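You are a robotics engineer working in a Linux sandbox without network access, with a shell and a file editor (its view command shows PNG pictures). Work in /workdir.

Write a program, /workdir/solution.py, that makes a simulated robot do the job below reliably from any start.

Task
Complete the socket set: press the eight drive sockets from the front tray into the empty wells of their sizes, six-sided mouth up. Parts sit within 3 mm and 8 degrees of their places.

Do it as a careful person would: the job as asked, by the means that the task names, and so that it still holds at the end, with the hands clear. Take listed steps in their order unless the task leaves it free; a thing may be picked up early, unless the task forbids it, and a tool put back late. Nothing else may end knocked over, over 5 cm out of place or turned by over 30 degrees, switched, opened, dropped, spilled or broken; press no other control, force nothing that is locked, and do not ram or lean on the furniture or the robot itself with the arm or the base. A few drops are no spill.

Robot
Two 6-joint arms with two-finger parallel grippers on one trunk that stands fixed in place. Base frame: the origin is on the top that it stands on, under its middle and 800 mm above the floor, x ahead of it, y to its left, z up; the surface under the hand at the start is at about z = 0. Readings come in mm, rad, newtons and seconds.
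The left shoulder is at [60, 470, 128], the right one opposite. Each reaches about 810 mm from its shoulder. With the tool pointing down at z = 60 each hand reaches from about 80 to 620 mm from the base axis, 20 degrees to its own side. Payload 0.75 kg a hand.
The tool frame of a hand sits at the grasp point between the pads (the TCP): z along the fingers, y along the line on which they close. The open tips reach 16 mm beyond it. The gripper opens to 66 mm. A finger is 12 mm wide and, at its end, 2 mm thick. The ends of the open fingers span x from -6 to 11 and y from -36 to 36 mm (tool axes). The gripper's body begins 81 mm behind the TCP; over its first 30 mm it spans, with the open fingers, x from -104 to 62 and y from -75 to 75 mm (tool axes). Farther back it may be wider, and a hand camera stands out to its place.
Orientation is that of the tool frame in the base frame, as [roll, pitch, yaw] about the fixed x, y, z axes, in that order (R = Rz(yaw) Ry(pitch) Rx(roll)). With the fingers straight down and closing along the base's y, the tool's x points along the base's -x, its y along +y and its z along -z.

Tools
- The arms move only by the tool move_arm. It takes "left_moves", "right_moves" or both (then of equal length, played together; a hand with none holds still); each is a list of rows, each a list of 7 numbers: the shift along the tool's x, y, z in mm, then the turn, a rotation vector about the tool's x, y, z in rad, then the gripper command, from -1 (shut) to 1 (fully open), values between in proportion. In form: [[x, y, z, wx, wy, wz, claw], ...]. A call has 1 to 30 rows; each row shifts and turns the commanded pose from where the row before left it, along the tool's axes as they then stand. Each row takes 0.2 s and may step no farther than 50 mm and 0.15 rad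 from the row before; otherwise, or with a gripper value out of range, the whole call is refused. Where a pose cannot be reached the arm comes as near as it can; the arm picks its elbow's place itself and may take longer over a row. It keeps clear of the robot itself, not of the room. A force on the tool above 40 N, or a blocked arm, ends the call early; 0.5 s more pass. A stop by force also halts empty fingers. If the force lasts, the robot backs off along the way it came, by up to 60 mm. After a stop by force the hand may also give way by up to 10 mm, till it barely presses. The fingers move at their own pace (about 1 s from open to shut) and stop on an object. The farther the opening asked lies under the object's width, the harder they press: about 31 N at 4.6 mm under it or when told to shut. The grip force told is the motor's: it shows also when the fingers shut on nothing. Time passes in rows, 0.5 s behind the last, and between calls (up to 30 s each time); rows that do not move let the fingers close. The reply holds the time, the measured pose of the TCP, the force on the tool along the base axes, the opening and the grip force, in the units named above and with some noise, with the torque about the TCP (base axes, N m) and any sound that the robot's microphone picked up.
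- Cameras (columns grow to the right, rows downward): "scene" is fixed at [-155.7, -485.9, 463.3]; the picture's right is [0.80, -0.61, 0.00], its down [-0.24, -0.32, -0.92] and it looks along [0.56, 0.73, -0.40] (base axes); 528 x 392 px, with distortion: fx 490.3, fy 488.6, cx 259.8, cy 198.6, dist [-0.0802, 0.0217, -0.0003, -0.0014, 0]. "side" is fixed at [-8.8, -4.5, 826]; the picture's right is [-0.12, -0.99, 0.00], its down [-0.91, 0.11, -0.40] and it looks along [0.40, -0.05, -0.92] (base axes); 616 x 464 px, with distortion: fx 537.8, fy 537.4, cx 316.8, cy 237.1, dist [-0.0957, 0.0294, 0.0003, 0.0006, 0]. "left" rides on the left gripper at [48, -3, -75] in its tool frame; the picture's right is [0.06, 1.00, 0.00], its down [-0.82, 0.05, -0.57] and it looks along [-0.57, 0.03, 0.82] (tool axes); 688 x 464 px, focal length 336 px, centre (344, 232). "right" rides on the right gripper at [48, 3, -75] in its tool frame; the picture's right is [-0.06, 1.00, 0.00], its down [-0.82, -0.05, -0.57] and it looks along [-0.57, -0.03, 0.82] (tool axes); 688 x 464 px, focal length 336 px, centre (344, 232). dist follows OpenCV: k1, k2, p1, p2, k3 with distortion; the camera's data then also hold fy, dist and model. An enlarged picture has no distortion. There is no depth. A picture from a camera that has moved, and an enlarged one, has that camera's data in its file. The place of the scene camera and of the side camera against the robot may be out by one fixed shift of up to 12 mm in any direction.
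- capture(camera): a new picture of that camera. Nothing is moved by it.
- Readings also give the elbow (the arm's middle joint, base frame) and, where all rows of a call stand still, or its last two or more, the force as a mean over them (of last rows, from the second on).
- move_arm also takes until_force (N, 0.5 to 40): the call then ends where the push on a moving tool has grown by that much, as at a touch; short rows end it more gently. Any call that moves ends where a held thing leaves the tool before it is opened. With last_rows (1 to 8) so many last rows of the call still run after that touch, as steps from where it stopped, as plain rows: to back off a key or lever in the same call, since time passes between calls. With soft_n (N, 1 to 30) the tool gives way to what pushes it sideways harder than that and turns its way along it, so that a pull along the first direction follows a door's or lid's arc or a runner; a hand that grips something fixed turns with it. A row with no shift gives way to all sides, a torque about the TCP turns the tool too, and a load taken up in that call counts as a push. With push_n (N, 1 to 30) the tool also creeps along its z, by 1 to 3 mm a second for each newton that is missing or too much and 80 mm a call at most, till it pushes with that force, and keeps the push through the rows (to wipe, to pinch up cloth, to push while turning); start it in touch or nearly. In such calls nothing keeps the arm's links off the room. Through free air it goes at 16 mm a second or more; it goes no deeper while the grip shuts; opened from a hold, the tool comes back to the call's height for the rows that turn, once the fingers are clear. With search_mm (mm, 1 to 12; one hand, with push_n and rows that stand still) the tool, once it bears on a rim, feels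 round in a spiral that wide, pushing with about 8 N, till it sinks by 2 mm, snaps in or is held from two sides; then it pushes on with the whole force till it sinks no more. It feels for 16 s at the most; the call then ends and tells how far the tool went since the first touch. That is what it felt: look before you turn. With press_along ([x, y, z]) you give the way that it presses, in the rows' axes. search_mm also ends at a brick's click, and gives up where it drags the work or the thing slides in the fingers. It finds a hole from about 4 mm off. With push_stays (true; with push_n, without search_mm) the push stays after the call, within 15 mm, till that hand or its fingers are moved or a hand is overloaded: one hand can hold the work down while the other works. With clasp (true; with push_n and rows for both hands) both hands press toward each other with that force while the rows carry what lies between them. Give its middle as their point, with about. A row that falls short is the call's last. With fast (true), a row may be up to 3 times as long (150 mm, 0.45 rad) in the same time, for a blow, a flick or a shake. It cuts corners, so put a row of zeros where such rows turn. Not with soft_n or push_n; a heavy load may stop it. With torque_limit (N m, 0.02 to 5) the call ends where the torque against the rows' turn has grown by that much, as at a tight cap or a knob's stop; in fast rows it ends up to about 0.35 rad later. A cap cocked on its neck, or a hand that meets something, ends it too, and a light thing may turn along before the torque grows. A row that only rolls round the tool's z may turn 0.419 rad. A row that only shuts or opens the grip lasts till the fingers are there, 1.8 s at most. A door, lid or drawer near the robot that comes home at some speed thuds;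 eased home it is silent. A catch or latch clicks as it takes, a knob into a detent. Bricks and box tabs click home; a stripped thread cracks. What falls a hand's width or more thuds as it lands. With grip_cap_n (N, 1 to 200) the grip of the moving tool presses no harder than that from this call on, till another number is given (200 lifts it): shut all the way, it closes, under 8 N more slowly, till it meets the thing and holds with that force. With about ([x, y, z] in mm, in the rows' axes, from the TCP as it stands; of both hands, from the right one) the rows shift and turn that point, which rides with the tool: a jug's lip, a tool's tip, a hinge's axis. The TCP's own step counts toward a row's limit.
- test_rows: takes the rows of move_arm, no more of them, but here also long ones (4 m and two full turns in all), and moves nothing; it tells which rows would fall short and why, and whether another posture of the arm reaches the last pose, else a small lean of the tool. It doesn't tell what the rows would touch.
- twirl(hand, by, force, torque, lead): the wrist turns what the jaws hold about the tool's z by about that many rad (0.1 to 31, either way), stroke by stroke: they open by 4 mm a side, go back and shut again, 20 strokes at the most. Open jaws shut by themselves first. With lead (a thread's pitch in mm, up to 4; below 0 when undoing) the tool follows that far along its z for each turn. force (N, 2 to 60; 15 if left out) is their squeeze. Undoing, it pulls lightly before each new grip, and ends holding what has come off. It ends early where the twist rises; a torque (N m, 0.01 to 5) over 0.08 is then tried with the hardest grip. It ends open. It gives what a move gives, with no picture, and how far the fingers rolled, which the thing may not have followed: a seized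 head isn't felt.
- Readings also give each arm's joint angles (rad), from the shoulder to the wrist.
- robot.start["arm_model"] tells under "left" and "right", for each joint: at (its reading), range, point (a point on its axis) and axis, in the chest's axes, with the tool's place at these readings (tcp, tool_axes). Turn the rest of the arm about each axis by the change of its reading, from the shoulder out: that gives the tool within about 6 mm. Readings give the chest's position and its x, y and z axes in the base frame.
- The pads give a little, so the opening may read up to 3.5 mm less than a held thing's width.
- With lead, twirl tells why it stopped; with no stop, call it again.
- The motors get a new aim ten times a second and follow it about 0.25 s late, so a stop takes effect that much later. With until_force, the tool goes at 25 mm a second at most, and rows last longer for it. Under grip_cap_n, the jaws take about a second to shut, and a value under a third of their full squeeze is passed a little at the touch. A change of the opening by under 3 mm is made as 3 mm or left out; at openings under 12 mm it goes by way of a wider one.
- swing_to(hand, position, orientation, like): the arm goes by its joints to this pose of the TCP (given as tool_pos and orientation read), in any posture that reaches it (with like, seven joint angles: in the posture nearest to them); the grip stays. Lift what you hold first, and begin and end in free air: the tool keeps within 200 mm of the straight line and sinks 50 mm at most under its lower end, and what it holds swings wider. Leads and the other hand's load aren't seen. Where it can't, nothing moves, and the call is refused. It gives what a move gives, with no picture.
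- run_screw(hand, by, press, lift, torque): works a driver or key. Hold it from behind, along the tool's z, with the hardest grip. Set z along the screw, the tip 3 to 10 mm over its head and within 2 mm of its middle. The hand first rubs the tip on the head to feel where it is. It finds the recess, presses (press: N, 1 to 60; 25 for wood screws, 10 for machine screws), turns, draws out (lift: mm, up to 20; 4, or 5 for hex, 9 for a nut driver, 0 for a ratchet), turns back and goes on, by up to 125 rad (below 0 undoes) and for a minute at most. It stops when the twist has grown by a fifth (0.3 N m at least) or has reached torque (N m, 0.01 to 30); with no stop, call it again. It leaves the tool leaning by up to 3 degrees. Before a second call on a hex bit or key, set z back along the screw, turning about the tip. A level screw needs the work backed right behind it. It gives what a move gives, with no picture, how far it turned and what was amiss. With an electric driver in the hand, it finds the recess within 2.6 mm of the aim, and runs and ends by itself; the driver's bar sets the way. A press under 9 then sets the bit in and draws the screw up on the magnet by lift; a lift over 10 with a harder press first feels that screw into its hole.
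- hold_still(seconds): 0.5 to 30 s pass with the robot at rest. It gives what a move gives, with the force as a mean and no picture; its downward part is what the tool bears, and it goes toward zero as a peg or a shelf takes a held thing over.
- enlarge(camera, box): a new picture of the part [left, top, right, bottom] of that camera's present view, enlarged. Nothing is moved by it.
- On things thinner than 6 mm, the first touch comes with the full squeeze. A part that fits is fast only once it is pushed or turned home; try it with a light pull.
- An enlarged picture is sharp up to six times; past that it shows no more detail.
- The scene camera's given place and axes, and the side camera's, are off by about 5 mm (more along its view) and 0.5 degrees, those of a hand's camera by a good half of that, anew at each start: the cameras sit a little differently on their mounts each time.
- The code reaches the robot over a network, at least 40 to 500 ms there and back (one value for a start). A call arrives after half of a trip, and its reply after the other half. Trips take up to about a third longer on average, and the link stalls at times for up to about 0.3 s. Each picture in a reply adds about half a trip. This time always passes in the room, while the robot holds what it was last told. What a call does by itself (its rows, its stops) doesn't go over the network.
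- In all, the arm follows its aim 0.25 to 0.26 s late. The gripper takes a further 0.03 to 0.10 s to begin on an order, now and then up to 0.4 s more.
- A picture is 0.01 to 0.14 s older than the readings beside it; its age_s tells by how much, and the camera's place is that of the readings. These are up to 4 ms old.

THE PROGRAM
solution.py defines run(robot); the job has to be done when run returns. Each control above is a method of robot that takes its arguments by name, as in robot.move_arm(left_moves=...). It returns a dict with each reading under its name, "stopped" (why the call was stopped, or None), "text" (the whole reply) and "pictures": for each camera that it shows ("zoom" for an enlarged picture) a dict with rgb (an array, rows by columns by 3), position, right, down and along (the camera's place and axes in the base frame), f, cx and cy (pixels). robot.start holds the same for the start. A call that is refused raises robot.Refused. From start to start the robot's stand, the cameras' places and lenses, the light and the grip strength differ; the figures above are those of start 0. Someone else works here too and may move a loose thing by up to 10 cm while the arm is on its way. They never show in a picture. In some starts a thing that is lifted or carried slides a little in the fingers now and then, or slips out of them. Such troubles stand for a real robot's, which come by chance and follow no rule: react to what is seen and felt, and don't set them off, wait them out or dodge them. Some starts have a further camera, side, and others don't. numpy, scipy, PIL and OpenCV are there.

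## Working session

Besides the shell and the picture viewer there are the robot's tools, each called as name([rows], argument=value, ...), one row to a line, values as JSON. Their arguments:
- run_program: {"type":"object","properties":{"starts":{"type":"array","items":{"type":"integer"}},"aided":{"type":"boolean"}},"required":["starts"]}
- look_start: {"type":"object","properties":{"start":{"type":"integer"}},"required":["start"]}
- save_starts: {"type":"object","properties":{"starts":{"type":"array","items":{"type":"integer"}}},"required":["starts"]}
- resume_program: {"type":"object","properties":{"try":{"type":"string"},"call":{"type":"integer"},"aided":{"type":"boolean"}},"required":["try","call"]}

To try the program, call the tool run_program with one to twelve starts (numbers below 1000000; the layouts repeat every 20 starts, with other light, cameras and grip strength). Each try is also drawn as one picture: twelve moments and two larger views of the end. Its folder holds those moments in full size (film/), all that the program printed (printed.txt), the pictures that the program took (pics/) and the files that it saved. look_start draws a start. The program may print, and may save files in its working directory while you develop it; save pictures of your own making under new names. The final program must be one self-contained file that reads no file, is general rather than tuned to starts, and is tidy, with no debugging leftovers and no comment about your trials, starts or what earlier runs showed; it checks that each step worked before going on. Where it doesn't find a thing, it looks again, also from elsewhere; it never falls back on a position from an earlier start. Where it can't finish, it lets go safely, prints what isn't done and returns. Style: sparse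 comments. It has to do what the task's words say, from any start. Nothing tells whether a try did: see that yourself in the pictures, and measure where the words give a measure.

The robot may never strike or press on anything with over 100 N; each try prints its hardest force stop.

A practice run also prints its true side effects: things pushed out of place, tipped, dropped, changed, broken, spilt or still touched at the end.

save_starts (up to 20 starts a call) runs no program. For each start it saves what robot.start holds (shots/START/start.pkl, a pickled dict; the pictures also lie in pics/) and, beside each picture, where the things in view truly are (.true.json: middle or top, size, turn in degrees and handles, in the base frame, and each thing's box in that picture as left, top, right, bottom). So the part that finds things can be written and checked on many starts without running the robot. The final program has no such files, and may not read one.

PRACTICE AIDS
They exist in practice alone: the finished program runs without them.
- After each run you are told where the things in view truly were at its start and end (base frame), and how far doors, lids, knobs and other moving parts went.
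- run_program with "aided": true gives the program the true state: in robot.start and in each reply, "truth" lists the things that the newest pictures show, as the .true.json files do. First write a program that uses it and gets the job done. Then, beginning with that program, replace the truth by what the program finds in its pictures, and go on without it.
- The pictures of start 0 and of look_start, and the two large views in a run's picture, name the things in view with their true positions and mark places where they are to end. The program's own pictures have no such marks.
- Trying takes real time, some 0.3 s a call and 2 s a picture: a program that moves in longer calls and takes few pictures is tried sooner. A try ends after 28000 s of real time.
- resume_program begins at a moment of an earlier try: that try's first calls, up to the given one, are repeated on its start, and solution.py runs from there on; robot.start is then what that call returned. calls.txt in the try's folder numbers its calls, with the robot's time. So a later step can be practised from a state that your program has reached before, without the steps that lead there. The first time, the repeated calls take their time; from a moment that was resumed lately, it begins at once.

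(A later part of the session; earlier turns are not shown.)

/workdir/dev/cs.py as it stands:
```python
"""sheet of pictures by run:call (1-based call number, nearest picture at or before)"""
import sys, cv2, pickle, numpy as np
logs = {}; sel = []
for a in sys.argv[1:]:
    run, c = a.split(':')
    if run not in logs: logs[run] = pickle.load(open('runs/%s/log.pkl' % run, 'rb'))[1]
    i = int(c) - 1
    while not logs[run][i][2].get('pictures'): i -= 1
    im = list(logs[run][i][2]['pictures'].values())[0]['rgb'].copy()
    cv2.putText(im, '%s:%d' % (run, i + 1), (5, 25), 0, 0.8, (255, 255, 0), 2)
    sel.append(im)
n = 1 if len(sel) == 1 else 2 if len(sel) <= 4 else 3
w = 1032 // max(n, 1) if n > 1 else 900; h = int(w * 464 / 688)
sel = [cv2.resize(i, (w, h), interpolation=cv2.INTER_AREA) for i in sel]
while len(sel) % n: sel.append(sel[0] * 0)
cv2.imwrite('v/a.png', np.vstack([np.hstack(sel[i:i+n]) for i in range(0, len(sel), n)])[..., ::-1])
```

run_program(starts=[5,6,7,8,9,10,11,12], aided=true)

```text
start 5: the program ran to its end; ended at 1040 s after 612 calls; force stops 0; side effects: none; picture: runs/025_start5/film.png
truly, at the start (base frame, mm): three-eighths drive socket middle [261.0, 108.0, 23.0], turned -90.0 degrees; three-eighths drive socket middle [260.0, -64.0, 23.0], turned -90.0 degrees; three-eighths drive socket middle [260.0, 22.0, 23.0], turned 83.0 degrees; three-eighths drive socket middle [279.0, 151.0, 21.0], turned 83.0 degrees; three-eighths drive socket middle [260.0, -150.0, 21.0], turned 78.0 degrees; three-eighths drive socket middle [278.0, -21.0, 21.0], turned 87.0 degrees; quarter drive socket middle [279.0, 65.0, 20.0], turned 80.0 degrees; quarter drive socket middle [270.0, -116.0, 20.0], turned -9.0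 degrees; small ratchet reversing lever middle [351.0, 144.0, 36.0], turned to -24.0 degrees (shut -24.0, open 24.0); small ratchet release button middle [352.0, 163.0, 36.0], slid to -0.0 (shut 0.0, open 2.0); small ratchet middle [352.0, 102.0, 30.0], turned -90.0 degrees; nylon pouch middle [383.0, -106.0, 28.0]; large ratchet reversing lever middle [419.0, 142.0, 36.0], turned to -24.0 degrees (shut -24.0, open 24.0); quarter drive socket middle [329.0, 220.0, 26.0], turned -42.0 degrees; quarter drive socket middle [310.0, 220.0, 26.0], turned 89.0 degrees; large ratchet release button middle [421.0, 166.0, 36.0], slid to -0.0 (shut 0.0, open 2.0)
truly, at the end (base frame, mm): three-eighths drive socket middle [458.0, 29.0, 23.0], turned -124.0 degrees; three-eighths drive socket middle [459.0, 96.0, 23.0], turned -110.0 degrees; three-eighths drive socket middle [460.0, -57.0, 23.0], turned 100.0 degrees; three-eighths drive socket middle [461.0, 174.0, 25.0], turned 49.0 degrees; three-eighths drive socket middle [463.0, -151.0, 25.0], turned 100.0 degrees; three-eighths drive socket middle [438.0, 218.0, 25.0], turned 150.0 degrees; quarter drive socket middle [275.0, -219.0, 26.0], turned 14.0 degrees; quarter drive socket middle [228.0, 220.0, 26.0], turned 61.0 degrees; flange nut middle [260.0, 282.0, 23.0], turned -90.0 degrees; wide stud washer middle [260.0, 282.0, 19.0], turned -90.0 degrees; flange nut middle [371.0, 278.0, 23.0], turned -90.0 degrees; wide stud washer middle [371.0, 278.0, 19.0], turned -90.0 degrees; steel parts dish middle [270.0, -430.0, 21.0], turned -90.0 degrees; quarter drive socket middle [295.0, -218.0, 26.0], turned 154.0 degrees; quarter drive socket middle [311.0, -218.0, 26.0], turned 87.0 degrees; quarter drive socket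 middle [291.0, 220.0, 26.0], turned 88.0 degrees
truly, parts that move: small ratchet reversing lever turns from -24 (shut) to 24 (open) degrees: -24 at the start, -24 to -24 on the way, -24 at the end; small ratchet release button slides from 0 (shut) to 2 (open) mm: -0 at the start, -0 to -0 on the way, -0 at the end; large ratchet reversing lever turns from -24 (shut) to 24 (open) degrees: -24 at the start, -24 to -24 on the way, -24 at the end; large ratchet release button slides from 0 (shut) to 2 (open) mm: -0 at the start, -0 to -0 on the way, -0 at the end
the socket of 20 x 27 mm was put back for a new grasp
filled 8 of 8

start 6: the program ran to its end; ended at 776 s after 474 calls; force stops 0; side effects: none; picture: runs/025_start6/film.png
truly, at the start (base frame, mm): three-eighths drive socket middle [311.0, 108.0, 23.0], turned -90.0 degrees; three-eighths drive socket middle [310.0, -64.0, 23.0], turned -90.0 degrees; three-eighths drive socket middle [310.0, 22.0, 23.0], turned 83.0 degrees; three-eighths drive socket middle [329.0, 151.0, 21.0], turned 83.0 degrees; three-eighths drive socket middle [310.0, -150.0, 21.0], turned 78.0 degrees; three-eighths drive socket middle [328.0, -21.0, 21.0], turned 87.0 degrees; quarter drive socket middle [329.0, 65.0, 20.0], turned 80.0 degrees; quarter drive socket middle [320.0, -116.0, 20.0], turned -9.0 degrees; small ratchet release button middle [402.0, 163.0, 36.0], slid to -0.0 (shut 0.0, open 2.0); small ratchet reversing lever middle [401.0, 144.0, 36.0], turned to -24.0 degrees (shut -24.0, open 24.0); quarter drive socket middle [360.0, 220.0, 26.0], turned 89.0 degrees; quarter drive socket middle [379.0, 220.0, 26.0], turned -42.0 degrees; quarter drive socket middle [341.0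, 220.0, 26.0], turned 88.0 degrees; quarter drive socket middle [401.0, 218.0, 26.0], turned 150.0 degrees; quarter drive socket middle [324.0, 220.0, 26.0], turned 90.0 degrees; quarter drive socket middle [307.0, 220.0, 26.0], turned -105.0 degrees
truly, at the end (base frame, mm): three-eighths drive socket middle [508.0, 29.0, 23.0], turned -77.0 degrees; three-eighths drive socket middle [509.0, 96.0, 23.0], turned -120.0 degrees; three-eighths drive socket middle [510.0, -56.0, 23.0], turned 107.0 degrees; three-eighths drive socket middle [512.0, 174.0, 25.0], turned 43.0 degrees; three-eighths drive socket middle [513.0, -151.0, 25.0], turned 118.0 degrees; three-eighths drive socket middle [488.0, 217.0, 25.0], turned 153.0 degrees; quarter drive socket middle [325.0, -218.0, 26.0], turned 14.0 degrees; quarter drive socket middle [278.0, 220.0, 26.0], turned 51.0 degrees; flange nut middle [310.0, 282.0, 23.0], turned -90.0 degrees; wide stud washer middle [310.0, 282.0, 19.0], turned -90.0 degrees; quarter drive socket middle [294.0, -218.0, 26.0], turned 159.0 degrees; quarter drive socket middle [279.0, -218.0, 26.0], turned -173.0 degrees; steel parts dish middle [320.0, -430.0, 21.0], turned -90.0 degrees; quarter drive socket middle [309.0, -218.0, 26.0], turned -12.0 degrees; quarter drive socket middle [264.0, -218.0, 26.0], turned -21.0 degrees; quarter drive socket middle [294.0, 220.0, 26.0], turned 36.0 degrees
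truly, parts that move: small ratchet release button slides from 0 (shut) to 2 (open) mm: -0 at the start, -0 to -0 on the way, -0 at the end; small ratchet reversing lever turns from -24 (shut) to 24 (open) degrees: -24 at the start, -24 to -24 on the way, -24 at the end; large ratchet release button slides from 0 (shut) to 2 (open) mm: -0 at the start, -0 to -0 on the way, -0 at the end; large ratchet reversing lever turns from -24 (shut) to 24 (open) degrees: -24 at the start, -24 to -24 on the way, -24 at the end
filled 8 of 8

start 7: the program ran to its end; ended at 957 s after 575 calls; force stops 0; side effects: none; picture: runs/025_start7/film.png
truly, at the start (base frame, mm): three-eighths drive socket middle [261.0, 58.0, 23.0], turned -90.0 degrees; three-eighths drive socket middle [260.0, -114.0, 23.0], turned -90.0 degrees; three-eighths drive socket middle [260.0, -28.0, 23.0], turned 83.0 degrees; three-eighths drive socket middle [279.0, 101.0, 21.0], turned 83.0 degrees; three-eighths drive socket middle [260.0, -200.0, 21.0], turned 78.0 degrees; three-eighths drive socket middle [278.0, -71.0, 21.0], turned 87.0 degrees; quarter drive socket middle [279.0, 15.0, 20.0], turned 80.0 degrees; quarter drive socket middle [270.0, -166.0, 20.0], turned -9.0 degrees; nylon pouch middle [383.0, -156.0, 28.0]; small ratchet reversing lever middle [351.0, 94.0, 36.0], turned to -24.0 degrees (shut -24.0, open 24.0); small ratchet release button middle [352.0, 113.0, 36.0], slid to -0.0 (shut 0.0, open 2.0); quarter drive socket middle [310.0, -268.0, 26.0], turned 87.0 degrees; quarter drive socket middle [292.0, -268.0, 26.0], turned 153.0 degrees; quarter drive socket middle [329.0, -268.0, 26.0], turned -115.0 degrees; small ratchet middle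 [352.0, 52.0, 30.0], turned -90.0 degrees; quarter drive socket middle [259.0, -268.0, 26.0], turned -12.0 degrees
truly, at the end (base frame, mm): three-eighths drive socket middle [457.0, -20.0, 23.0], turned -66.0 degrees; three-eighths drive socket middle [458.0, 47.0, 23.0], turned -108.0 degrees; three-eighths drive socket middle [460.0, -106.0, 23.0], turned 102.0 degrees; three-eighths drive socket middle [462.0, 124.0, 25.0], turned 60.0 degrees; three-eighths drive socket middle [463.0, -201.0, 25.0], turned 122.0 degrees; three-eighths drive socket middle [437.0, 167.0, 25.0], turned 155.0 degrees; quarter drive socket middle [275.0, -268.0, 26.0], turned 10.0 degrees; quarter drive socket middle [228.0, 170.0, 26.0], turned 70.0 degrees; quarter drive socket middle [292.0, -268.0, 26.0], turned 153.0 degrees; quarter drive socket middle [310.0, -268.0, 26.0], turned 87.0 degrees; quarter drive socket middle [258.0, -268.0, 26.0], turned -14.0 degrees; quarter drive socket middle [244.0, -268.0, 26.0], turned 159.0 degrees; quarter drive socket middle [329.0, -268.0, 26.0], turned -115.0 degrees; quarter drive socket middle [229.0, -268.0, 26.0], turned -173.0 degrees; pressure sensor middle [440.0, 450.0, 94.0], turned -90.0 degrees; quarter drive socket middle [350.0, -268.0, 26.0], turned 6.0 degrees
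truly, parts that move: small ratchet reversing lever turns from -24 (shut) to 24 (open) degrees: -24 at the start, -24 to -24 on the way, -24 at the end; small ratchet release button slides from 0 (shut) to 2 (open) mm: -0 at the start, -0 to -0 on the way, -0 at the end; large ratchet release button slides from 0 (shut) to 2 (open) mm: -0 at the start, -0 to -0 on the way, -0 at the end; large ratchet reversing lever turns from -24 (shut) to 24 (open) degrees: -24 at the start, -24 to -24 on the way, -24 at the end
the socket of 11 x 25 mm was put back for a new grasp
filled 8 of 8

start 8: the program ran to its end; ended at 1356 s after 615 calls; force stops 0; side effects: none; picture: runs/025_start8/film.png
truly, at the start (base frame, mm): three-eighths drive socket middle [261.0, 108.0, 23.0], turned -90.0 degrees; three-eighths drive socket middle [260.0, -64.0, 23.0], turned -90.0 degrees; three-eighths drive socket middle [260.0, 22.0, 23.0], turned 83.0 degrees; three-eighths drive socket middle [279.0, 151.0, 21.0], turned 83.0 degrees; three-eighths drive socket middle [260.0, -150.0, 21.0], turned 78.0 degrees; three-eighths drive socket middle [278.0, -21.0, 21.0], turned 87.0 degrees; quarter drive socket middle [279.0, 65.0, 20.0], turned 80.0 degrees; quarter drive socket middle [270.0, -116.0, 20.0], turned -9.0 degrees; small ratchet reversing lever middle [351.0, 144.0, 36.0], turned to -24.0 degrees (shut -24.0, open 24.0); small ratchet release button middle [352.0, 163.0, 36.0], slid to -0.0 (shut 0.0, open 2.0); small ratchet middle [352.0, 102.0, 30.0], turned -90.0 degrees; nylon pouch middle [383.0, -106.0, 28.0]; large ratchet reversing lever middle [419.0, 142.0, 36.0], turned to -24.0 degrees (shut -24.0, open 24.0); large ratchet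 release button middle [421.0, 166.0, 36.0], slid to -0.0 (shut 0.0, open 2.0); spinner handle middle [385.0, 93.0, 24.0], turned -102.0 degrees; large ratchet middle [420.0, 81.0, 28.0], turned -90.0 degrees
truly, at the end (base frame, mm): three-eighths drive socket middle [458.0, 29.0, 23.0], turned -121.0 degrees; three-eighths drive socket middle [458.0, 96.0, 23.0], turned -110.0 degrees; three-eighths drive socket middle [459.0, -56.0, 23.0], turned 109.0 degrees; three-eighths drive socket middle [462.0, 174.0, 25.0], turned 45.0 degrees; three-eighths drive socket middle [463.0, -151.0, 25.0], turned 121.0 degrees; three-eighths drive socket middle [438.0, 218.0, 25.0], turned 152.0 degrees; quarter drive socket middle [275.0, -218.0, 26.0], turned 9.0 degrees; quarter drive socket middle [229.0, 220.0, 26.0], turned 61.0 degrees; flange nut middle [260.0, 282.0, 23.0], turned -90.0 degrees; wide stud washer middle [260.0, 282.0, 19.0], turned -90.0 degrees; flange nut middle [371.0, 278.0, 23.0], turned -90.0 degrees; wide stud washer middle [371.0, 278.0, 19.0], turned -90.0 degrees; steel parts dish middle [270.0, -430.0, 21.0], turned -90.0 degrees; quarter drive socket middle [291.0, 220.0, 26.0], turned 88.0 degrees; quarter drive socket middle [274.0, 220.0, 26.0], turned 90.0 degrees; quarter drive socket middle [292.0, -218.0, 26.0], turned 153.0 degrees
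truly, parts that move: small ratchet reversing lever turns from -24 (shut) to 24 (open) degrees: -24 at the start, -24 to -24 on the way, -24 at the end; small ratchet release button slides from 0 (shut) to 2 (open) mm: -0 at the start, -0 to -0 on the way, -0 at the end; large ratchet reversing lever turns from -24 (shut) to 24 (open) degrees: -24 at the start, -24 to -24 on the way, -24 at the end; large ratchet release button slides from 0 (shut) to 2 (open) mm: -0 at the start, -0 to -0 on the way, -0 at the end
the socket of 18 x 27 mm was put back for a new grasp
filled 8 of 8

start 9: the program ran to its end; ended at 904 s after 505 calls; force stops 0; side effects: none; picture: runs/025_start9/film.png
truly, at the start (base frame, mm): three-eighths drive socket middle [311.0, 108.0, 23.0], turned -90.0 degrees; three-eighths drive socket middle [310.0, -64.0, 23.0], turned -90.0 degrees; three-eighths drive socket middle [310.0, 22.0, 23.0], turned 83.0 degrees; three-eighths drive socket middle [329.0, 151.0, 21.0], turned 83.0 degrees; three-eighths drive socket middle [310.0, -150.0, 21.0], turned 78.0 degrees; three-eighths drive socket middle [328.0, -21.0, 21.0], turned 87.0 degrees; quarter drive socket middle [329.0, 65.0, 20.0], turned 80.0 degrees; quarter drive socket middle [320.0, -116.0, 20.0], turned -9.0 degrees; quarter drive socket middle [309.0, -218.0, 26.0], turned -12.0 degrees; quarter drive socket middle [342.0, -218.0, 26.0], turned 153.0 degrees; quarter drive socket middle [294.0, -218.0, 26.0], turned 159.0 degrees; quarter drive socket middle [360.0, -218.0, 26.0], turned 87.0 degrees; quarter drive socket middle [279.0, -218.0, 26.0], turned -173.0 degrees; quarter drive socket middle [379.0, -218.0, 26.0], turned -115.0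 degrees; quarter drive socket middle [264.0, -218.0, 26.0], turned -21.0 degrees; nylon pouch middle [433.0, -106.0, 28.0]
truly, at the end (base frame, mm): three-eighths drive socket middle [508.0, 30.0, 23.0], turned -80.0 degrees; three-eighths drive socket middle [509.0, 96.0, 23.0], turned -119.0 degrees; three-eighths drive socket middle [510.0, -56.0, 23.0], turned 122.0 degrees; three-eighths drive socket middle [512.0, 175.0, 25.0], turned 40.0 degrees; three-eighths drive socket middle [513.0, -151.0, 25.0], turned 119.0 degrees; three-eighths drive socket middle [488.0, 218.0, 25.0], turned 150.0 degrees; quarter drive socket middle [325.0, -218.0, 26.0], turned 12.0 degrees; quarter drive socket middle [278.0, 220.0, 26.0], turned 54.0 degrees; flange nut middle [310.0, 282.0, 23.0], turned -90.0 degrees; wide stud washer middle [310.0, 282.0, 19.0], turned -90.0 degrees; steel parts dish middle [320.0, -430.0, 21.0], turned -90.0 degrees; quarter drive socket middle [294.0, -218.0, 26.0], turned 159.0 degrees; quarter drive socket middle [279.0, -218.0, 26.0], turned -173.0 degrees; quarter drive socket middle [292.0, 220.0, 26.0], turned 36.0 degrees; quarter drive socket middle [264.0, 220.0, 26.0], turned 98.0 degrees; quarter drive socket middle [309.0, -218.0, 26.0], turned -12.0 degrees
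truly, parts that move: small ratchet reversing lever turns from -24 (shut) to 24 (open) degrees: -24 at the start, -24 to -24 on the way, -24 at the end; small ratchet release button slides from 0 (shut) to 2 (open) mm: -0 at the start, -0 to -0 on the way, -0 at the end; large ratchet release button slides from 0 (shut) to 2 (open) mm: -0 at the start, -0 to -0 on the way, -0 at the end; large ratchet reversing lever turns from -24 (shut) to 24 (open) degrees: -24 at the start, -24 to -24 on the way, -24 at the end
the socket of 22 x 30 mm was put back for a new grasp
filled 8 of 8

start 10: the program ran to its end; ended at 732 s after 473 calls; force stops 0; side effects: none; picture: runs/025_start10/film.png
truly, at the start (base frame, mm): three-eighths drive socket middle [261.0, 58.0, 23.0], turned -90.0 degrees; three-eighths drive socket middle [260.0, -114.0, 23.0], turned -90.0 degrees; three-eighths drive socket middle [260.0, -28.0, 23.0], turned 83.0 degrees; three-eighths drive socket middle [279.0, 101.0, 21.0], turned 83.0 degrees; three-eighths drive socket middle [260.0, -200.0, 21.0], turned 78.0 degrees; three-eighths drive socket middle [278.0, -71.0, 21.0], turned 87.0 degrees; quarter drive socket middle [279.0, 15.0, 20.0], turned 80.0 degrees; quarter drive socket middle [270.0, -166.0, 20.0], turned -9.0 degrees; small ratchet reversing lever middle [351.0, 94.0, 36.0], turned to -24.0 degrees (shut -24.0, open 24.0); small ratchet middle [352.0, 52.0, 30.0], turned -90.0 degrees; small ratchet release button middle [352.0, 113.0, 36.0], slid to -0.0 (shut 0.0, open 2.0); large ratchet reversing lever middle [419.0, 92.0, 36.0], turned to -24.0 degrees (shut -24.0, open 24.0); spinner handle middle [385.0, 43.0, 24.0], turned -102.0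 degrees; large ratchet middle [420.0, 31.0, 28.0], turned -90.0 degrees; large ratchet release button middle [421.0, 116.0, 36.0], slid to -0.0 (shut 0.0, open 2.0); quarter drive socket middle [351.0, 168.0, 26.0], turned 150.0 degrees
truly, at the end (base frame, mm): three-eighths drive socket middle [457.0, -20.0, 23.0], turned -69.0 degrees; three-eighths drive socket middle [260.0, -114.0, 23.0], turned -90.0 degrees; three-eighths drive socket middle [460.0, -106.0, 23.0], turned 105.0 degrees; three-eighths drive socket middle [461.0, 124.0, 25.0], turned 57.0 degrees; three-eighths drive socket middle [462.0, -201.0, 25.0], turned 122.0 degrees; three-eighths drive socket middle [437.0, 167.0, 25.0], turned 149.0 degrees; quarter drive socket middle [275.0, -268.0, 26.0], turned 10.0 degrees; quarter drive socket middle [229.0, 169.0, 26.0], turned 79.0 degrees; quarter drive socket middle [292.0, -268.0, 26.0], turned 153.0 degrees; quarter drive socket middle [310.0, -268.0, 26.0], turned 87.0 degrees; quarter drive socket middle [259.0, -268.0, 26.0], turned -12.0 degrees; quarter drive socket middle [244.0, -268.0, 26.0], turned 159.0 degrees; quarter drive socket middle [329.0, -268.0, 26.0], turned -115.0 degrees; quarter drive socket middle [229.0, -268.0, 26.0], turned -173.0 degrees; quarter drive socket middle [350.0, -268.0, 26.0], turned 6.0 degrees; quarter drive socket middle [214.0, -268.0, 26.0], turned -21.0 degrees
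truly, parts that move: small ratchet reversing lever turns from -24 (shut) to 24 (open) degrees: -24 at the start, -24 to -24 on the way, -24 at the end; small ratchet release button slides from 0 (shut) to 2 (open) mm: -0 at the start, -0 to -0 on the way, -0 at the end; large ratchet reversing lever turns from -24 (shut) to 24 (open) degrees: -24 at the start, -24 to -24 on the way, -24 at the end; large ratchet release button slides from 0 (shut) to 2 (open) mm: -0 at the start, -0 to -0 on the way, -0 at the end
the socket of 11 x 25 mm was put back for a new grasp
filled 7 of 7

start 11: the program ran to its end; ended at 769 s after 482 calls; force stops 0; side effects: none; picture: runs/025_start11/film.png
truly, at the start (base frame, mm): three-eighths drive socket middle [261.0, 108.0, 23.0], turned -90.0 degrees; three-eighths drive socket middle [260.0, -64.0, 23.0], turned -90.0 degrees; three-eighths drive socket middle [260.0, 22.0, 23.0], turned 83.0 degrees; three-eighths drive socket middle [279.0, 151.0, 21.0], turned 83.0 degrees; three-eighths drive socket middle [260.0, -150.0, 21.0], turned 78.0 degrees; three-eighths drive socket middle [278.0, -21.0, 21.0], turned 87.0 degrees; quarter drive socket middle [279.0, 65.0, 20.0], turned 80.0 degrees; quarter drive socket middle [270.0, -116.0, 20.0], turned -9.0 degrees; small ratchet release button middle [352.0, 163.0, 36.0], slid to -0.0 (shut 0.0, open 2.0); small ratchet reversing lever middle [351.0, 144.0, 36.0], turned to -24.0 degrees (shut -24.0, open 24.0); large ratchet release button middle [421.0, 166.0, 36.0], slid to -0.0 (shut 0.0, open 2.0); large ratchet reversing lever middle [419.0, 142.0, 36.0], turned to -24.0 degrees (shut -24.0, open 24.0); three-eighths drive socket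 middle [378.0, 219.0, 25.0], turned -111.0 degrees; quarter drive socket middle [351.0, 218.0, 26.0], turned 150.0 degrees; three-eighths drive socket middle [398.0, 218.0, 25.0], turned 164.0 degrees; quarter drive socket middle [329.0, 220.0, 26.0], turned -42.0 degrees
truly, at the end (base frame, mm): three-eighths drive socket middle [457.0, 29.0, 23.0], turned -122.0 degrees; three-eighths drive socket middle [459.0, 97.0, 23.0], turned -111.0 degrees; three-eighths drive socket middle [460.0, -56.0, 23.0], turned 100.0 degrees; three-eighths drive socket middle [462.0, 174.0, 25.0], turned 49.0 degrees; three-eighths drive socket middle [463.0, -151.0, 25.0], turned 102.0 degrees; three-eighths drive socket middle [437.0, 217.0, 25.0], turned 153.0 degrees; quarter drive socket middle [275.0, -218.0, 26.0], turned 10.0 degrees; quarter drive socket middle [228.0, 220.0, 26.0], turned 62.0 degrees; flange nut middle [260.0, 282.0, 23.0], turned -90.0 degrees; wide stud washer middle [260.0, 282.0, 19.0], turned -90.0 degrees; flange nut middle [371.0, 278.0, 23.0], turned -90.0 degrees; wide stud washer middle [371.0, 278.0, 19.0], turned -90.0 degrees; steel parts dish middle [270.0, -430.0, 21.0], turned -90.0 degrees; quarter drive socket middle [292.0, -218.0, 26.0], turned 153.0 degrees; quarter drive socket middle [310.0, -218.0, 26.0], turned 87.0 degrees; quarter drive socket middle [291.0, 220.0, 26.0], turned 88.0 degrees
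truly, parts that move: small ratchet release button slides from 0 (shut) to 2 (open) mm: -0 at the start, -0 to -0 on the way, -0 at the end; small ratchet reversing lever turns from -24 (shut) to 24 (open) degrees: -24 at the start, -24 to -24 on the way, -24 at the end; large ratchet release button slides from 0 (shut) to 2 (open) mm: -0 at the start, -0 to -0 on the way, -0 at the end; large ratchet reversing lever turns from -24 (shut) to 24 (open) degrees: -24 at the start, -24 to -24 on the way, -24 at the end
filled 8 of 8

start 12: the program ran to its end; ended at 2236 s after 1122 calls; force stops 0; side effects: none; picture: runs/025_start12/film.png
truly, at the start (base frame, mm): three-eighths drive socket middle [261.0, 108.0, 23.0], turned -90.0 degrees; three-eighths drive socket middle [260.0, -64.0, 23.0], turned -90.0 degrees; three-eighths drive socket middle [260.0, 22.0, 23.0], turned 83.0 degrees; three-eighths drive socket middle [279.0, 151.0, 21.0], turned 83.0 degrees; three-eighths drive socket middle [260.0, -150.0, 21.0], turned 78.0 degrees; three-eighths drive socket middle [278.0, -21.0, 21.0], turned 87.0 degrees; quarter drive socket middle [279.0, 65.0, 20.0], turned 80.0 degrees; quarter drive socket middle [270.0, -116.0, 20.0], turned -9.0 degrees; small ratchet release button middle [352.0, 163.0, 36.0], slid to -0.0 (shut 0.0, open 2.0); small ratchet reversing lever middle [351.0, 144.0, 36.0], turned to -24.0 degrees (shut -24.0, open 24.0); large ratchet release button middle [421.0, 166.0, 36.0], slid to -0.0 (shut 0.0, open 2.0); large ratchet reversing lever middle [419.0, 142.0, 36.0], turned to -24.0 degrees (shut -24.0, open 24.0); three-eighths drive socket middle [378.0, 219.0, 25.0], turned -111.0 degrees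; quarter drive socket middle [351.0, 218.0, 26.0], turned 150.0 degrees; three-eighths drive socket middle [398.0, 218.0, 25.0], turned 164.0 degrees; small ratchet middle [352.0, 102.0, 30.0], turned -90.0 degrees
truly, at the end (base frame, mm): three-eighths drive socket middle [458.0, 30.0, 23.0], turned -123.0 degrees; three-eighths drive socket middle [459.0, 97.0, 23.0], turned -113.0 degrees; three-eighths drive socket middle [460.0, -56.0, 23.0], turned 100.0 degrees; three-eighths drive socket middle [461.0, 174.0, 25.0], turned 46.0 degrees; three-eighths drive socket middle [463.0, -151.0, 25.0], turned 108.0 degrees; three-eighths drive socket middle [273.0, 0.0, 21.0], turned 95.0 degrees; quarter drive socket middle [437.0, 217.0, 24.0], turned 142.0 degrees; quarter drive socket middle [228.0, 220.0, 26.0], turned 64.0 degrees; flange nut middle [260.0, 282.0, 23.0], turned -90.0 degrees; steel parts dish middle [270.0, -430.0, 21.0], turned -90.0 degrees; wide stud washer middle [260.0, 282.0, 19.0], turned -90.0 degrees; quarter drive socket middle [296.0, -218.0, 26.0], turned 154.0 degrees; quarter drive socket middle [259.0, -219.0, 26.0], turned -40.0 degrees; quarter drive socket middle [312.0, -218.0, 26.0], turned 86.0 degrees; quarter drive socket middle [244.0, -218.0, 26.0], turned 159.0 degrees; quarter drive socket middle [330.0, -218.0, 26.0], turned -115.0 degrees
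truly, parts that move: small ratchet release button slides from 0 (shut) to 2 (open) mm: -0 at the start, -0 to -0 on the way, -0 at the end; small ratchet reversing lever turns from -24 (shut) to 24 (open) degrees: -24 at the start, -24 to -24 on the way, -24 at the end; large ratchet release button slides from 0 (shut) to 2 (open) mm: -0 at the start, -0 to -0 on the way, -0 at the end; large ratchet reversing lever turns from -24 (shut) to 24 (open) degrees: -24 at the start, -24 to -24 on the way, -24 at the end
the socket of 14 x 27 mm was put back for a new grasp
the socket of 14 x 27 mm was put back for a new grasp
the socket of 14 x 27 mm was put back for a new grasp
the socket of 14 x 27 mm was put back for a new grasp
filled 7 of 8
```

```bash
cd /workdir && cat > dev/tr.sh <<'EOF'
# compact trace: sh dev/tr.sh RUN [all]
sed 's/np.float64//g; s/array//g; s/the socket of //; s/  */ /g' runs/$1/trace.txt | grep '^PICK\|TRY\|TROUBLE\|SEAT' | awk '/^PICK/{printf "\n%s %s %s %s L%s c%s:", $2,$3,$4,$6,$8,$NF; next} /TRY/{s=$0; sub(/.*foot /,"",s); sub(/tip z.*tilt/,"t",s); sub(/\(.*/,"",s); printf " %s", s; next} /SEAT/{printf " S%s", $3; next} {printf " !%s", substr($0,9,60)}'; echo
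EOF
for s in 5 8 9 12; do echo == $s; sh dev/tr.sh 025_start$s; done; grep '^well\|^case' runs/025_start10/trace.txt | cut -c1-120;  grep '^well\|^socket' runs/025_start12/trace.txt | head -17 | cut -c1-120
```

```text
== 5

14 x 27 left L0 c71: [ 0.4 0.6 -5.6] t 5.0  S37.9
28 x 30 left L9 c112: [ 1.6 0.8 -5.6] t 4.8  S38.2
25 x 30 left L2 c156: [ 2. 0.2 -6.1] t 4.9  S38.4
11 x 25 left L15 c197: [ 0.8 0.5 -5.7] t 4.9  S37.9
19 x 27 left L0 c242: [ 1.4 4. -5.3] t 7.8  [-0.5 -0.6 -0.3] t 4.6  [-0. -3.4 6.7] t 10.5  [ 2.1 -0.4 1.9] t 5.1  [ 1.8 2.6 -2.8] t 4.4  [ 2. -2.9 8.1] t 5.5  !20 x 27 mm was put back for a new grasp call 392
22 x 30 right L2 c409: [ 2. 0.4 -6.2] t 5.0  S36.6
14 x 25 right L2 c457: [1.3 0.1 0.3] t 4.9  [-0.3 -1.4 -5.1] t 5.6  S38.3
18 x 27 right L0 c520: [ 2.1 0.1 -5.9] t 4.8  S36.9
19 x 27 left L0 c566: [ 1.9 1.4 -4.9] t 5.2  S36.7
== 8

25 x 30 left L2 c71: [-0.7 0.1 -5.3] t 4.9  S38.4
14 x 27 left L0 c117: [ 0.3 0.4 -5.6] t 5.0  S37.8
28 x 30 left L9 c163: [-1.1 -0.3 -5.4] t 4.8  S38.1
19 x 27 left L0 c210: [ 1.7 -0.5 4.1] t 4.8  [1.2 0.3 4.2] t 4.5  [-2.7 -3.3 0.6] t 4.1  [ 2.6 -1.5 4.5] t 5.2  [-0.6 0.3 -5.2] t 4.3  S37.9
12 x 25 left L15 c336: [ 0.1 0.1 -5.3] t 5.3  S37.8
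23 x 30 right L3 c380: [-0.5 -1.1 -5.3] t 4.8  S39.1
14 x 25 right L3 c426: [ 0.3 -1.2 -5.9] t 5.4  S39.2
18 x 27 right L0 c471: !18 x 27 mm was put back for a new grasp call 506
18 x 27 right L0 c523: [2.6 0.8 4.4] t 5.6  [2.3 1.1 4.1] t 5.4  [-0.9 0.5 -5.5] t 4.9  S39.1
== 9

12 x 25 left L21 c71: [-0.1 0.5 -5.8] t 5.5  S38.5
25 x 30 left L7 c114: [ 1.6 0.2 -5.3] t 5.1  S39.0
28 x 30 left L19 c154: [ 1.6 0.1 -5. ] t 4.7  S38.9
14 x 27 left L0 c198: [-0.2 0.3 -6.4] t 5.9  S38.7
19 x 27 left L0 c246: [ 1.8 0.3 -5.5] t 5.0  S38.5
18 x 27 right L0 c294: [ 2.8 -1.7 -5.7] t 5.2  S38.0
14 x 25 right L10 c340: [ 0.2 -0.8 -4.9] t 5.3  S38.5
22 x 30 right L14 c383: [ 3.3 1.5 -1.3] t 10.2  !22 x 30 mm was put back for a new grasp call 439
22 x 30 right L14 c456: [ 1.9 -0.7 -4.1] t 5.3  S38.5
== 12

25 x 30 left L2 c71: [ 1.3 0.9 -8.2] t 4.8  S38.3
14 x 25 left L0 c118: [ 0.4 0.5 -5.8] t 5.9  S36.1
28 x 30 left L9 c164: [ 0.8 0.5 -7.9] t 4.6  S38.5
11 x 25 left L15 c209: [ 0.2 0.6 -5.5] t 5.7  S37.8
19 x 27 left L0 c252: [ 1.2 0.6 -6.1] t 4.8  S38.1
22 x 30 right L3 c296: [ 0.3 0.8 -5.8] t 4.6  S39.0
14 x 27 right L0 c340: [0.7 0.8 0.8] t 4.9  [2.1 0.8 0.5] t 5.1  [-0.6 2.2 0.8] t 4.4  [0.4 0.4 1.4] t 5.7  [2.2 2. 1.4] t 4.9  [-0.7 2.5 1.4] t 4.7  !14 x 27 mm was put back for a new grasp call 503
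18 x 27 right L0 c520: [1.9 0.9 4.8] t 5.3  [ 0.3 1.4 -4.9] t 5.0  S38.0
14 x 27 right L0 c587: [0.3 0.3 0.2] t 5.4  [1.3 0.2 0.4] t 5.5  [0. 2.2 0.5] t 5.0  [-1.5 0.4 0.6] t 5.8  [4.6 1.1 0.6] t 5.1  [-1.6 1.2 0.5] t 5.1  !14 x 27 mm was put back for a new grasp call 751
14 x 27 right L0 c768: [2.2 0.3 0.2] t 5.2  [0.7 0.3 0.4] t 5.0  [-1.7 1.8 0.2] t 4.7  [0.4 0.2 0.5] t 5.9  [2.6 2.6 0. ] t 4.6  [-0.9 1.8 0.1] t 4.5  !14 x 27 mm was put back for a new grasp call 927
14 x 27 right L0 c944: [1.6 1.2 0.2] t 4.5  [3.4 0.5 0.1] t 4.5  [-0.5 2.7 -0.3] t 3.7  [ 1.7 -0. 0.2] t 5.0  [3.2 3.1 0.3] t 4.3  [-1.4 2.4 0.4] t 3.9  !14 x 27 mm was put back for a new grasp call 1103
case 34 [ 1.   -0.02] [np.float64(-264.6839284503557), np.float64(171.83769445781192)] 462.33262788883525 214.7292646421
well [ 274.76 -268.92    0.  ] scores 0.66 0.52 d 11.9 depth 23.9 gap 18.2
well [ 368.48 -263.93    0.  ] scores 0.22 0.21 d 23.4 depth 25.1 gap 23.8
well [ 462.43 -204.21    0.  ] scores 0.58 0.73 d 16.7 depth 26.2 gap 24.7
well [ 459.51 -109.77    0.  ] scores 0.58 0.76 d 21.5 depth 29.1 gap 31.1
well [458.41 -23.47   0.  ] scores 0.56 0.47 d 28.2 depth 29.3 gap 39.8
well [230.68 168.45   0.  ] scores 0.63 0.51 d 9.8 depth 25.3 gap 16.1
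well [439.43 164.14   0.  ] scores 0.55 0.73 d 14.6 depth 26.3 gap 25.2
well [463.28 121.38   0.  ] scores 0.60 0.76 d 18.7 depth 26.7 gap 27.3
well [459.98  43.84   0.  ] scores 0.50 0.41 d 23.8 depth 27.7 gap 33.1
well [ 275.4  -219.74    0.  ] scores 0.65 0.59 d 12.1 depth 23.5 gap 18.8
well [ 369.83 -214.31    0.  ] scores 0.19 0.24 d 23.2 depth 26.9 gap 24.4
well [ 462.98 -154.4     0.  ] scores 0.56 0.75 d 16.7 depth 26.6 gap 25.1
well [459.8 -60.    0. ] scores 0.53 0.52 d 21.5 depth 29.4 gap 31.6
well [230.3 217.5   0. ] scores 0.65 0.51 d 9.8 depth 24.4 gap 16.4
well [439.32 213.67   0.  ] scores 0.56 0.72 d 14.5 depth 25.9 gap 25.3
well [462.97 170.92   0.  ] scores 0.59 0.77 d 18.6 depth 26.3 gap 27.5
well [459.92  93.3    0.  ] scores 0.49 0.70 d 24.7 depth 29.9 gap 33.2
well [458.36  27.18   0.  ] scores 0.54 0.55 d 28.2 depth 29.3 gap 40.0
socket [261.33  19.84  37.88] 22.5 30.3 5 [459.84 -59.49   0.  ] cost 1.2
socket [260.89 -66.22  37.86] 24.7 30.3 5 [459.79  94.01   0.  ] cost 1.2
socket [280.53  62.72  33.  ] 13.9 25.4 5 [439.54 213.91   0.  ] cost 3.2
socket [262.83 105.76  37.9 ] 28.2 30.3 4 [458.36  27.18   0.  ] cost 2.5
socket [279.09 -23.24  34.94] 13.8 27.3 4 [ 275.04 -220.22    0.  ] cost 6.5
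socket [ 270.97 -117.84   32.97] 11.3 25.4 4 [230.42 217.91   0.  ] cost 1.6
socket [ 260.43 -152.2    34.84] 17.7 27.2 4 [ 462.8  -154.14    0.  ] cost 0.6
socket [281.15 148.55  34.72] 19.3 27.1 3 [462.84 171.47   0.  ] cost 1.3
```

```bash
cd /workdir && f() { sed 's/np.float64//g; s/array//g; s/  */ /g' runs/025_start$1/trace.txt | awk -v a="$2" -v n="$3" 'index($0,a){c=n} c>0{print; c--}' | cut -c1-130; }; f 8 "call 210" 60 | tail -n +10 | grep -v 'z [4-6][0-9]\.'; echo; f 8 "call 471" 16 | tail -n +8 | grep -v '^socket';  echo; f 9 "call 383" 50 | tail -n +10 | grep -v '^socket\|z [4-6][0-9]\.'; echo; f 5 "call 242" 100 | tail -n +10 | grep -v '^ z'
```

```text
 held [3.13 0.29 6.35] -0.1 score 0.74 unswung 0.74 18.5
 shown 5 fix [ 0.07 0.14 -0.11] ([464.0, 175.0, 62.0], 7, 21.0) [463.82 175.71 61.63]
 z 39.9 off [ 0.1 -0.5] rub 1.2 [-5. 2.4 -0.5] [ 0. -2. 3. -11. -1. 6.]
 z 38.8 off [ 0. -0.6] rub 1.2 [-3.6 1.6 -0.1] [ 0. 2. 4. -12. -3. 5.]
 z 33.7 off [-1. 0.9] rub 1.2 [-5.4 4.4 -1. ] [ 1. -1. 5. -11. -9. 6.]
 z 32.7 off [-0.8 0.9] rub 1.2 [-6.2 4.2 -0.6] [ 1. -1. 6. -11. -12. 5.]
 z 32.0 off [ 1. -0.5] rub 1.2 [-1.8 2. -0.1] [ 1. 0. 6. -10. -5. 5.]
 z 32.0 off [ 1.8 -1.1] rub 1.2 [ 0.3 -0.9 0.7] [ 0. 3. 6. -9. -0. 6.]
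 z 31.7 off [ 1.3 -0.5] rub 1.2 [-3.9 2.1 2.1] [ 1. 6. 6. -9. -1. 6.]
 z 31.2 off [ 1. -0.4] rub 1.2 [-3.3 3.1 2.4] [ 0. 7. 7. -8. -2. 5.]
 z 31.2 off [ 0.8 -0.3] rub 1.2 [-2.2 1.3 6.7] [ 1. 10. 8. -8. -3. 5.]
 at [ 1.4 -0.3 31.2] 6.7 1.2013924
 z 31.0 off [0.3 0.3] rub 1.2 [-4.2 3.4 5.7] [ 2. 11. 11. -11. -12. 5.]
 at [ 0.9 0.3 31. ] 5.7 1.2013924
 at [ 1. -0.1 30.9] 5.8 1.2013924
 at [ 1.8 -0.5 30.7] 8.0 1.2013924
 held [3.13 0.29 5.9 ] -0.1 score 0.71 unswung 0.71 18.5
 held [3.13 0.29 5.9 ] -0.1 score 0.70 unswung 0.70 18.5
 shown 5 fix [ 0.1 -0. -0.04] ([462.0, 174.0, 62.0], 6, 21.0) [462.54 174.85 62.12]
 z 38.6 off [ 1. -0.8] rub 1.5 [-0.9 0.4 0.6] [ 3. 3. 6. -8. 1. 5.]
 z 31.8 off [-0.8 1.3] rub 1.5 [-2.8 2.4 -0.4] [ 2. -3. 6. -5. -5. 5.]
 z 31.8 off [-0.3 -0.3] rub 1.5 [-1. 0.7 0.8] [ 2. 0. 7. -9. -4. 5.]
 z 31.7 off [ 0.1 -0.6] rub 1.5 [-2.6 1. 0.6] [ 2. 3. 7. -10. -3. 5.]
 z 31.1 off [-0.1 -0.4] rub 1.5 [-4.6 4.1 1.4] [ 3. 5. 7. -10. -4. 5.]
 z 31.2 off [ 0. -0.3] rub 1.5 [-3.8 2.8 3.6] [ 2. 7. 8. -10. -7. 4.]
 at [ 0.6 -0.4 31.2] 3.6 1.4667200000000005
 z 31.0 off [ 1.5 -0.3] rub 1.5 [-1.6 1.9 6. ] [ 4. 7. 13. -8. -6. 6.]
 at [ 2.1 -0.3 31. ] 6.0 1.4667200000000005
 at [ 1.9 -0.1 31. ] 5.0 1.4667200000000005
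 at [ 1.2 0.3 30.9] 5.7 1.4667200000000005
 held [3.14 0.29 5.6 ] -0.1 score 0.73 unswung 0.73 18.5
 z 39.9 off [2.3 0.2] rub 1.5 [ 4.8 -3.8 -1. ] [ 6. -23. 10. -8. 1. 6.]
 held [3.14 0.29 5.45] -0.1 score 0.69 unswung 0.69 18.5
 shown 5 fix [0.11 0.06 0. ] ([462.0, 173.0, 62.0], 6, 21.0) [462.15 173.56 62.89]

 z 35.0 off [0.6 0.4] rub 2.1 [-1.1 -2.5 0.4] [ 3. 16. -4. 6. 3. -2.]
 calibrate [3.47 0. 5.94] [3.47 0. 5.94] (([ 3.68, -0.03, 5.94]), (8.957606266131636), (8.966156633181495), (0.5208333333333334), 
 z 60.6 off [-0.7 0.8] rub 1.8 [-3.3 -2.6 -0.5] [-5. 11. -2. -6. -5. -0.]
 z 55.4 off [0.3 0.5] rub 1.7 [-3.4 -3.3 0.2] [-5. 10. -1. -5. -3. -1.]
 z 49.0 off [-1.1 -1.5] rub 1.4 [-6. -4.7 -1. ] [ -5. 7. -1. -2. -11. -1.]
 held [ 3.68 -0.03 14.49] 0.0 score 0.54 unswung 0.54 16.9
 held [ 3.68 -0.03 14.19] 0.0 score 0.89 unswung 0.89 16.9
 z 56.0 off [ 0.8 -1.1] rub 1.1 [-2.6 -6.1 -1.3] [ 4. 6. -2. 9. -10. 1.]
 z 50.1 off [0.9 1.7] rub 1.0 [-0.7 -2.9 -0.4] [ 4. 11. -1. 8. -2. 1.]

 held [ 2.85 -0.67 4.12] 13.6 score 0.51 unswung 0.51 21.6
 shown 2 fix [ 0.04 -0.09 0.1 ] ([506.0, -56.0, 59.0], 6, 24.0) [510.54 -57.77 59.56]
 z 33.9 off [-0.2 -0.8] rub 1.7 [-8.2 -6.7 -1.2] [-1. -2. 2. -2. -4. 5.]
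 z 34.1 off [ 0.7 -0.2] rub 1.7 [-2.3 -0.6 0.1] [-1. 2. 2. -1. -1. 4.]
 z 32.1 off [-0.3 -0.5] rub 1.7 [-5.9 -4.1 0.2] [-1. 1. 2. -2. -5. 3.]
 z 29.4 off [-0.6 -0.9] rub 1.7 [-5.4 -3.7 -0.6] [-1. -1. 2. -2. -7. 3.]
 z 29.4 off [ 0.3 -0.1] rub 1.7 [-1.6 -1.7 0.4] [-1. 1. 3. -1. -5. 3.]
 z 29.2 off [0.8 0.4] rub 1.7 [1.5 0.2 1. ] [-1. 3. 2. -1. -2. 3.]
 z 28.3 off [-0. 0.2] rub 1.7 [-6.9 -6.7 0. ] [-0. 2. 7. -4. -9. 3.]
 z 28.3 off [0. 0.1] rub 1.7 [-3.7 -3.4 2.6] [ 0. 5. 7. -5. -10. 3.]
 z 28.3 off [0.2 0.4] rub 1.7 [-5.4 -4. 3.5] [ 0. 7. 8. -6. -10. 3.]
 z 27.7 off [1.2 1.5] rub 1.7 [3.5 3.2 7.5] [ 1. 9. 6. -8. -2. 5.]
 at [ 1.8 1.5 27.7] 7.5 1.7100000000000002
 z 27.0 off [1.3 0.1] rub 1.7 [2.1 1.5 8.1] [ 5. 6. 13. -12. -11. 1.]
 at [ 1.9 0.1 27. ] 8.1 1.7100000000000002
 z 26.3 off [ 2.2 -0.9] rub 1.7 [ 1. -0.6 8.6] [ 7. 2. 28. -9. -23. 2.]
 at [ 2.8 -0.9 26.3] 8.6 1.7100000000000002
 at [ 3.3 -2.3 24.9] 7.5 1.7100000000000002
 held [ 3.78 -0.67 3.51] 4.6 score 0.62 unswung 0.47 21.6
 z 25.9 off [3.2 1.4] rub 1.7 [7.2 4.8 3.2] [ 8. -25. 31. -4. -14. -1.]
 z 26.7 off [ 1.8 -1.6] rub 1.7 [ 7.1 3.9 -3.2] [ 10. -43. 30. -1. -15. 0.]
 held [ 3.81 -0.67 3.96] 4.6 score 0.88 unswung 0.88 21.6
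 z 36.9 off [-1.7 -2.1] rub 1.3 [-3.3 -5.2 -1.2] [ 6. 1. 3. 1. -8. 1.]
 z 30.0 off [-0.6 0.1] rub 1.2 [-1.6 -4.3 0.1] [ 6. 4. 3. -1. -7. 1.]
 z 23.1 off [1.5 1.1] rub 1.4 [-0.5 -0.3 1.4] [ 6. 8. 4. 4. -2. 2.]
 z 19.1 off [0.6 0.1] rub 1.3 [ 0.1 -1.9 0.6] [ 6. 7. 3. 6. -2. 1.]
 z 15.7 off [ 0.1 -0.4] rub 1.3 [-2.7 -3.6 -0.9] [ 5. 5. 3. 7. -3. -0.]
 z 15.3 off [0.2 0.1] rub 1.3 [1.7 1. 1.4] [ 5. 7. 3. 8. -3. -0.]
 z 13.5 off [0.6 0.7] rub 1.3 [ 0.1 -0.1 1.5] [ 5. 10. -0. 8. 5. -0.]
 z 8.8 off [-2.3 -0.2] rub 1.3 [-1.6 -3.7 0.1] [ 5. 5. -0. 1. 0. 5.]
 z 7.4 off [-2.4 -0.6] rub 1.3 [-4.3 -5.8 1.3] [ 3. 5. 2. -0. -8. 3.]
 z 7.5 off [-0.4 0.5] rub 1.3 [-0.6 -1.1 5.8] [ 3. 9. 2. 1. -6. 3.]

 held [4.5 0.38 5.48] 0.5 score 0.63 unswung 0.63 18.2
 shown 4 fix [-0.04 -0.09 -0.08] ([460.0, 173.0, 64.0], 7, 21.0) [455.53 170.42 62.96]
 at [ 1. -0.2 26.2] 4.8 0.7967411291650004
 at [ 1.4 1.4 21.6] -0.1 0.7967411291650004
 held [3.87 0.38 5.52] 7.3 score 0.54 unswung 0.51 18.2
 TRY 0 foot [ 1.4 4. -5.3] tip z 38.2 tilt 7.8 ([460.0, 175.0, 36.0], 5, 21.0) call 273
 held [3.89 0.38 5.67] 7.3 score 0.63 unswung 0.63 18.2
 shown 4 fix [ 0.06 -0.2 -0.12] ([459.0, 174.0, 63.0], 11, 21.0) [454.43 170.87 61.48]
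 at [ 1.4 -0.1 29. ] 4.0 1.9300000000000002
 at [ 0.9 -0.4 28.8] 7.5 1.9300000000000002
 at [-0.7 0. 26.7] 6.0 1.9300000000000002
 at [-0.5 -0.6 26.4] 8.1 1.9300000000000002
 held [3.85 0.38 5.37] 7.3 score 0.48 unswung 0.48 18.2
 TRY 1 foot [-0.5 -0.6 -0.3] tip z 43.5 tilt 4.6 ([458.0, 173.0, 42.0], 9, 21.0) call 296
 held [3.85 0.38 5.37] 7.3 score 0.53 unswung 0.53 18.2
 shown 4 fix [ 0.04 -0.14 0.17] ([457.0, 173.0, 61.0], 10, 21.0) [451.75 170.69 59.97]
 at [ 0.6 -2.2 35.8] 8.6 2.1
 at [ 1. -2.4 35.1] 7.7 2.1
 at [ 0.8 -2. 34.7] 8.2 2.1
 at [ 0. -0.4 33.5] 7.1 2.1
 held [4.6 0.38 5.48] -0.7 score 0.53 unswung 0.41 18.2
 TRY 2 foot [-0. -3.4 6.7] tip z 50.3 tilt 10.5 ([458.0, 172.0, 49.0], 18, 21.0) call 312
 held [4.6 0.38 5.33] -0.7 score 0.62 unswung 0.62 18.2
 shown 4 fix [-0.02 0.07 0.03] ([461.0, 172.0, 64.0], 12, 21.0) [456.65 170.27 62.62]
 at [ 2.4 -0.5 35.2] 5.4 1.2574940000000003
 at [ 1.8 0. 29. ] 6.3 1.2574940000000003
 at [ 2.4 -0.4 29. ] 7.0 1.2574940000000003
 at [ 2.1 -0.4 29. ] 9.2 1.2574940000000003
 held [4.6 0.38 5.48] -0.7 score 0.64 unswung 0.64 18.2
 TRY 3 foot [ 2.1 -0.4 1.9] tip z 45.5 tilt 5.1 ([461.0, 172.0, 44.0], 10, 21.0) call 333
 held [4.6 0.38 5.18] -0.7 score 0.63 unswung 0.63 18.2
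```

```bash
cd /workdir && cat > dev/w7.py <<'EOF'
import sys, cv2, pickle, numpy as np
sel = []
for run in sys.argv[1:]:
    log = pickle.load(open('runs/%s/log.pkl' % run, 'rb'))[1]
    for i, (n, k, r) in enumerate(log):
        if n == 'capture' and log[i - 1][0] == 'enlarge' and i > 70:
            sel.append(list(r['pictures'].values())[0]['rgb'][130:300, 258:430])
sel = [cv2.resize(s, None, fx=1, fy=1) for s in sel[:30]]
while len(sel) % 6: sel.append(sel[0] * 0)
cv2.imwrite('v/a.png', np.vstack([np.hstack(sel[i:i+6]) for i in range(0, len(sel), 6)])[..., ::-1])
EOF
python dev/w7.py 025_start6 025_start9 025_start11 025_start7
```

```text
(no output)
```

View /workdir/v/a.png

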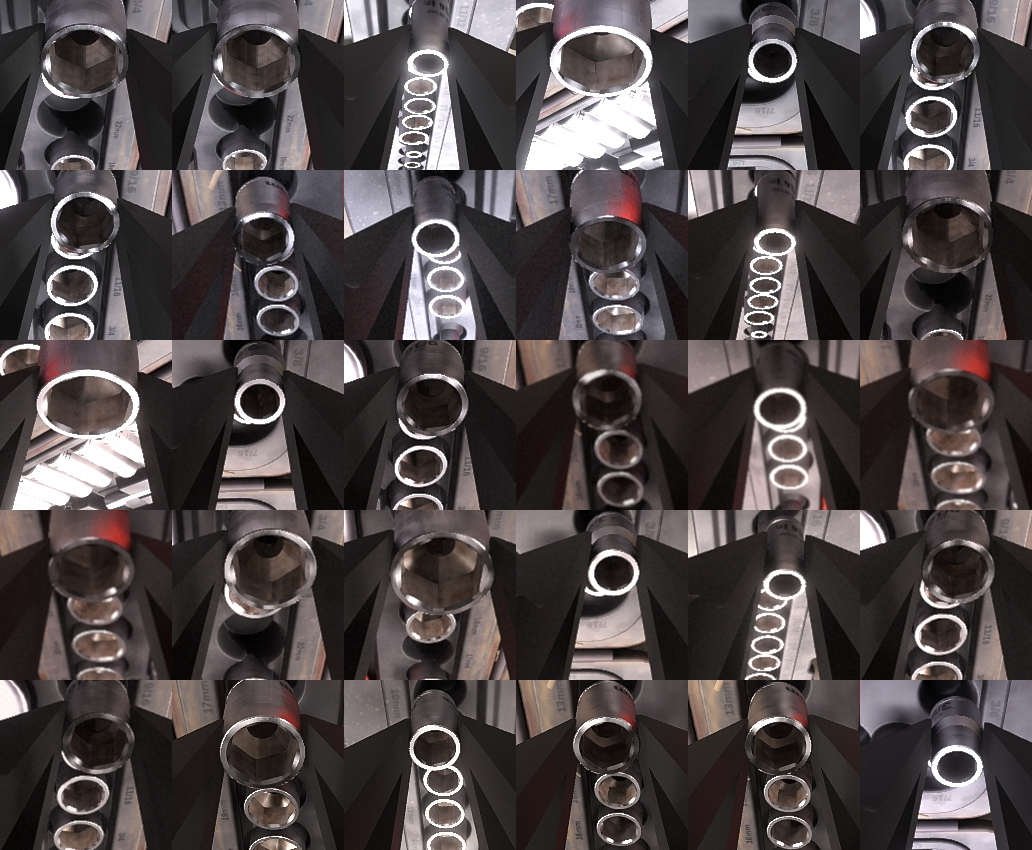

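```bash
cd /workdir && python dev/cs.py 023_start1:321 023_start1:323 023_start1:325 023_start2:177 023_start2:179 023_start2:181 023_start2:184 023_start2:186 023_start2:188
```

```text
(no output)
```

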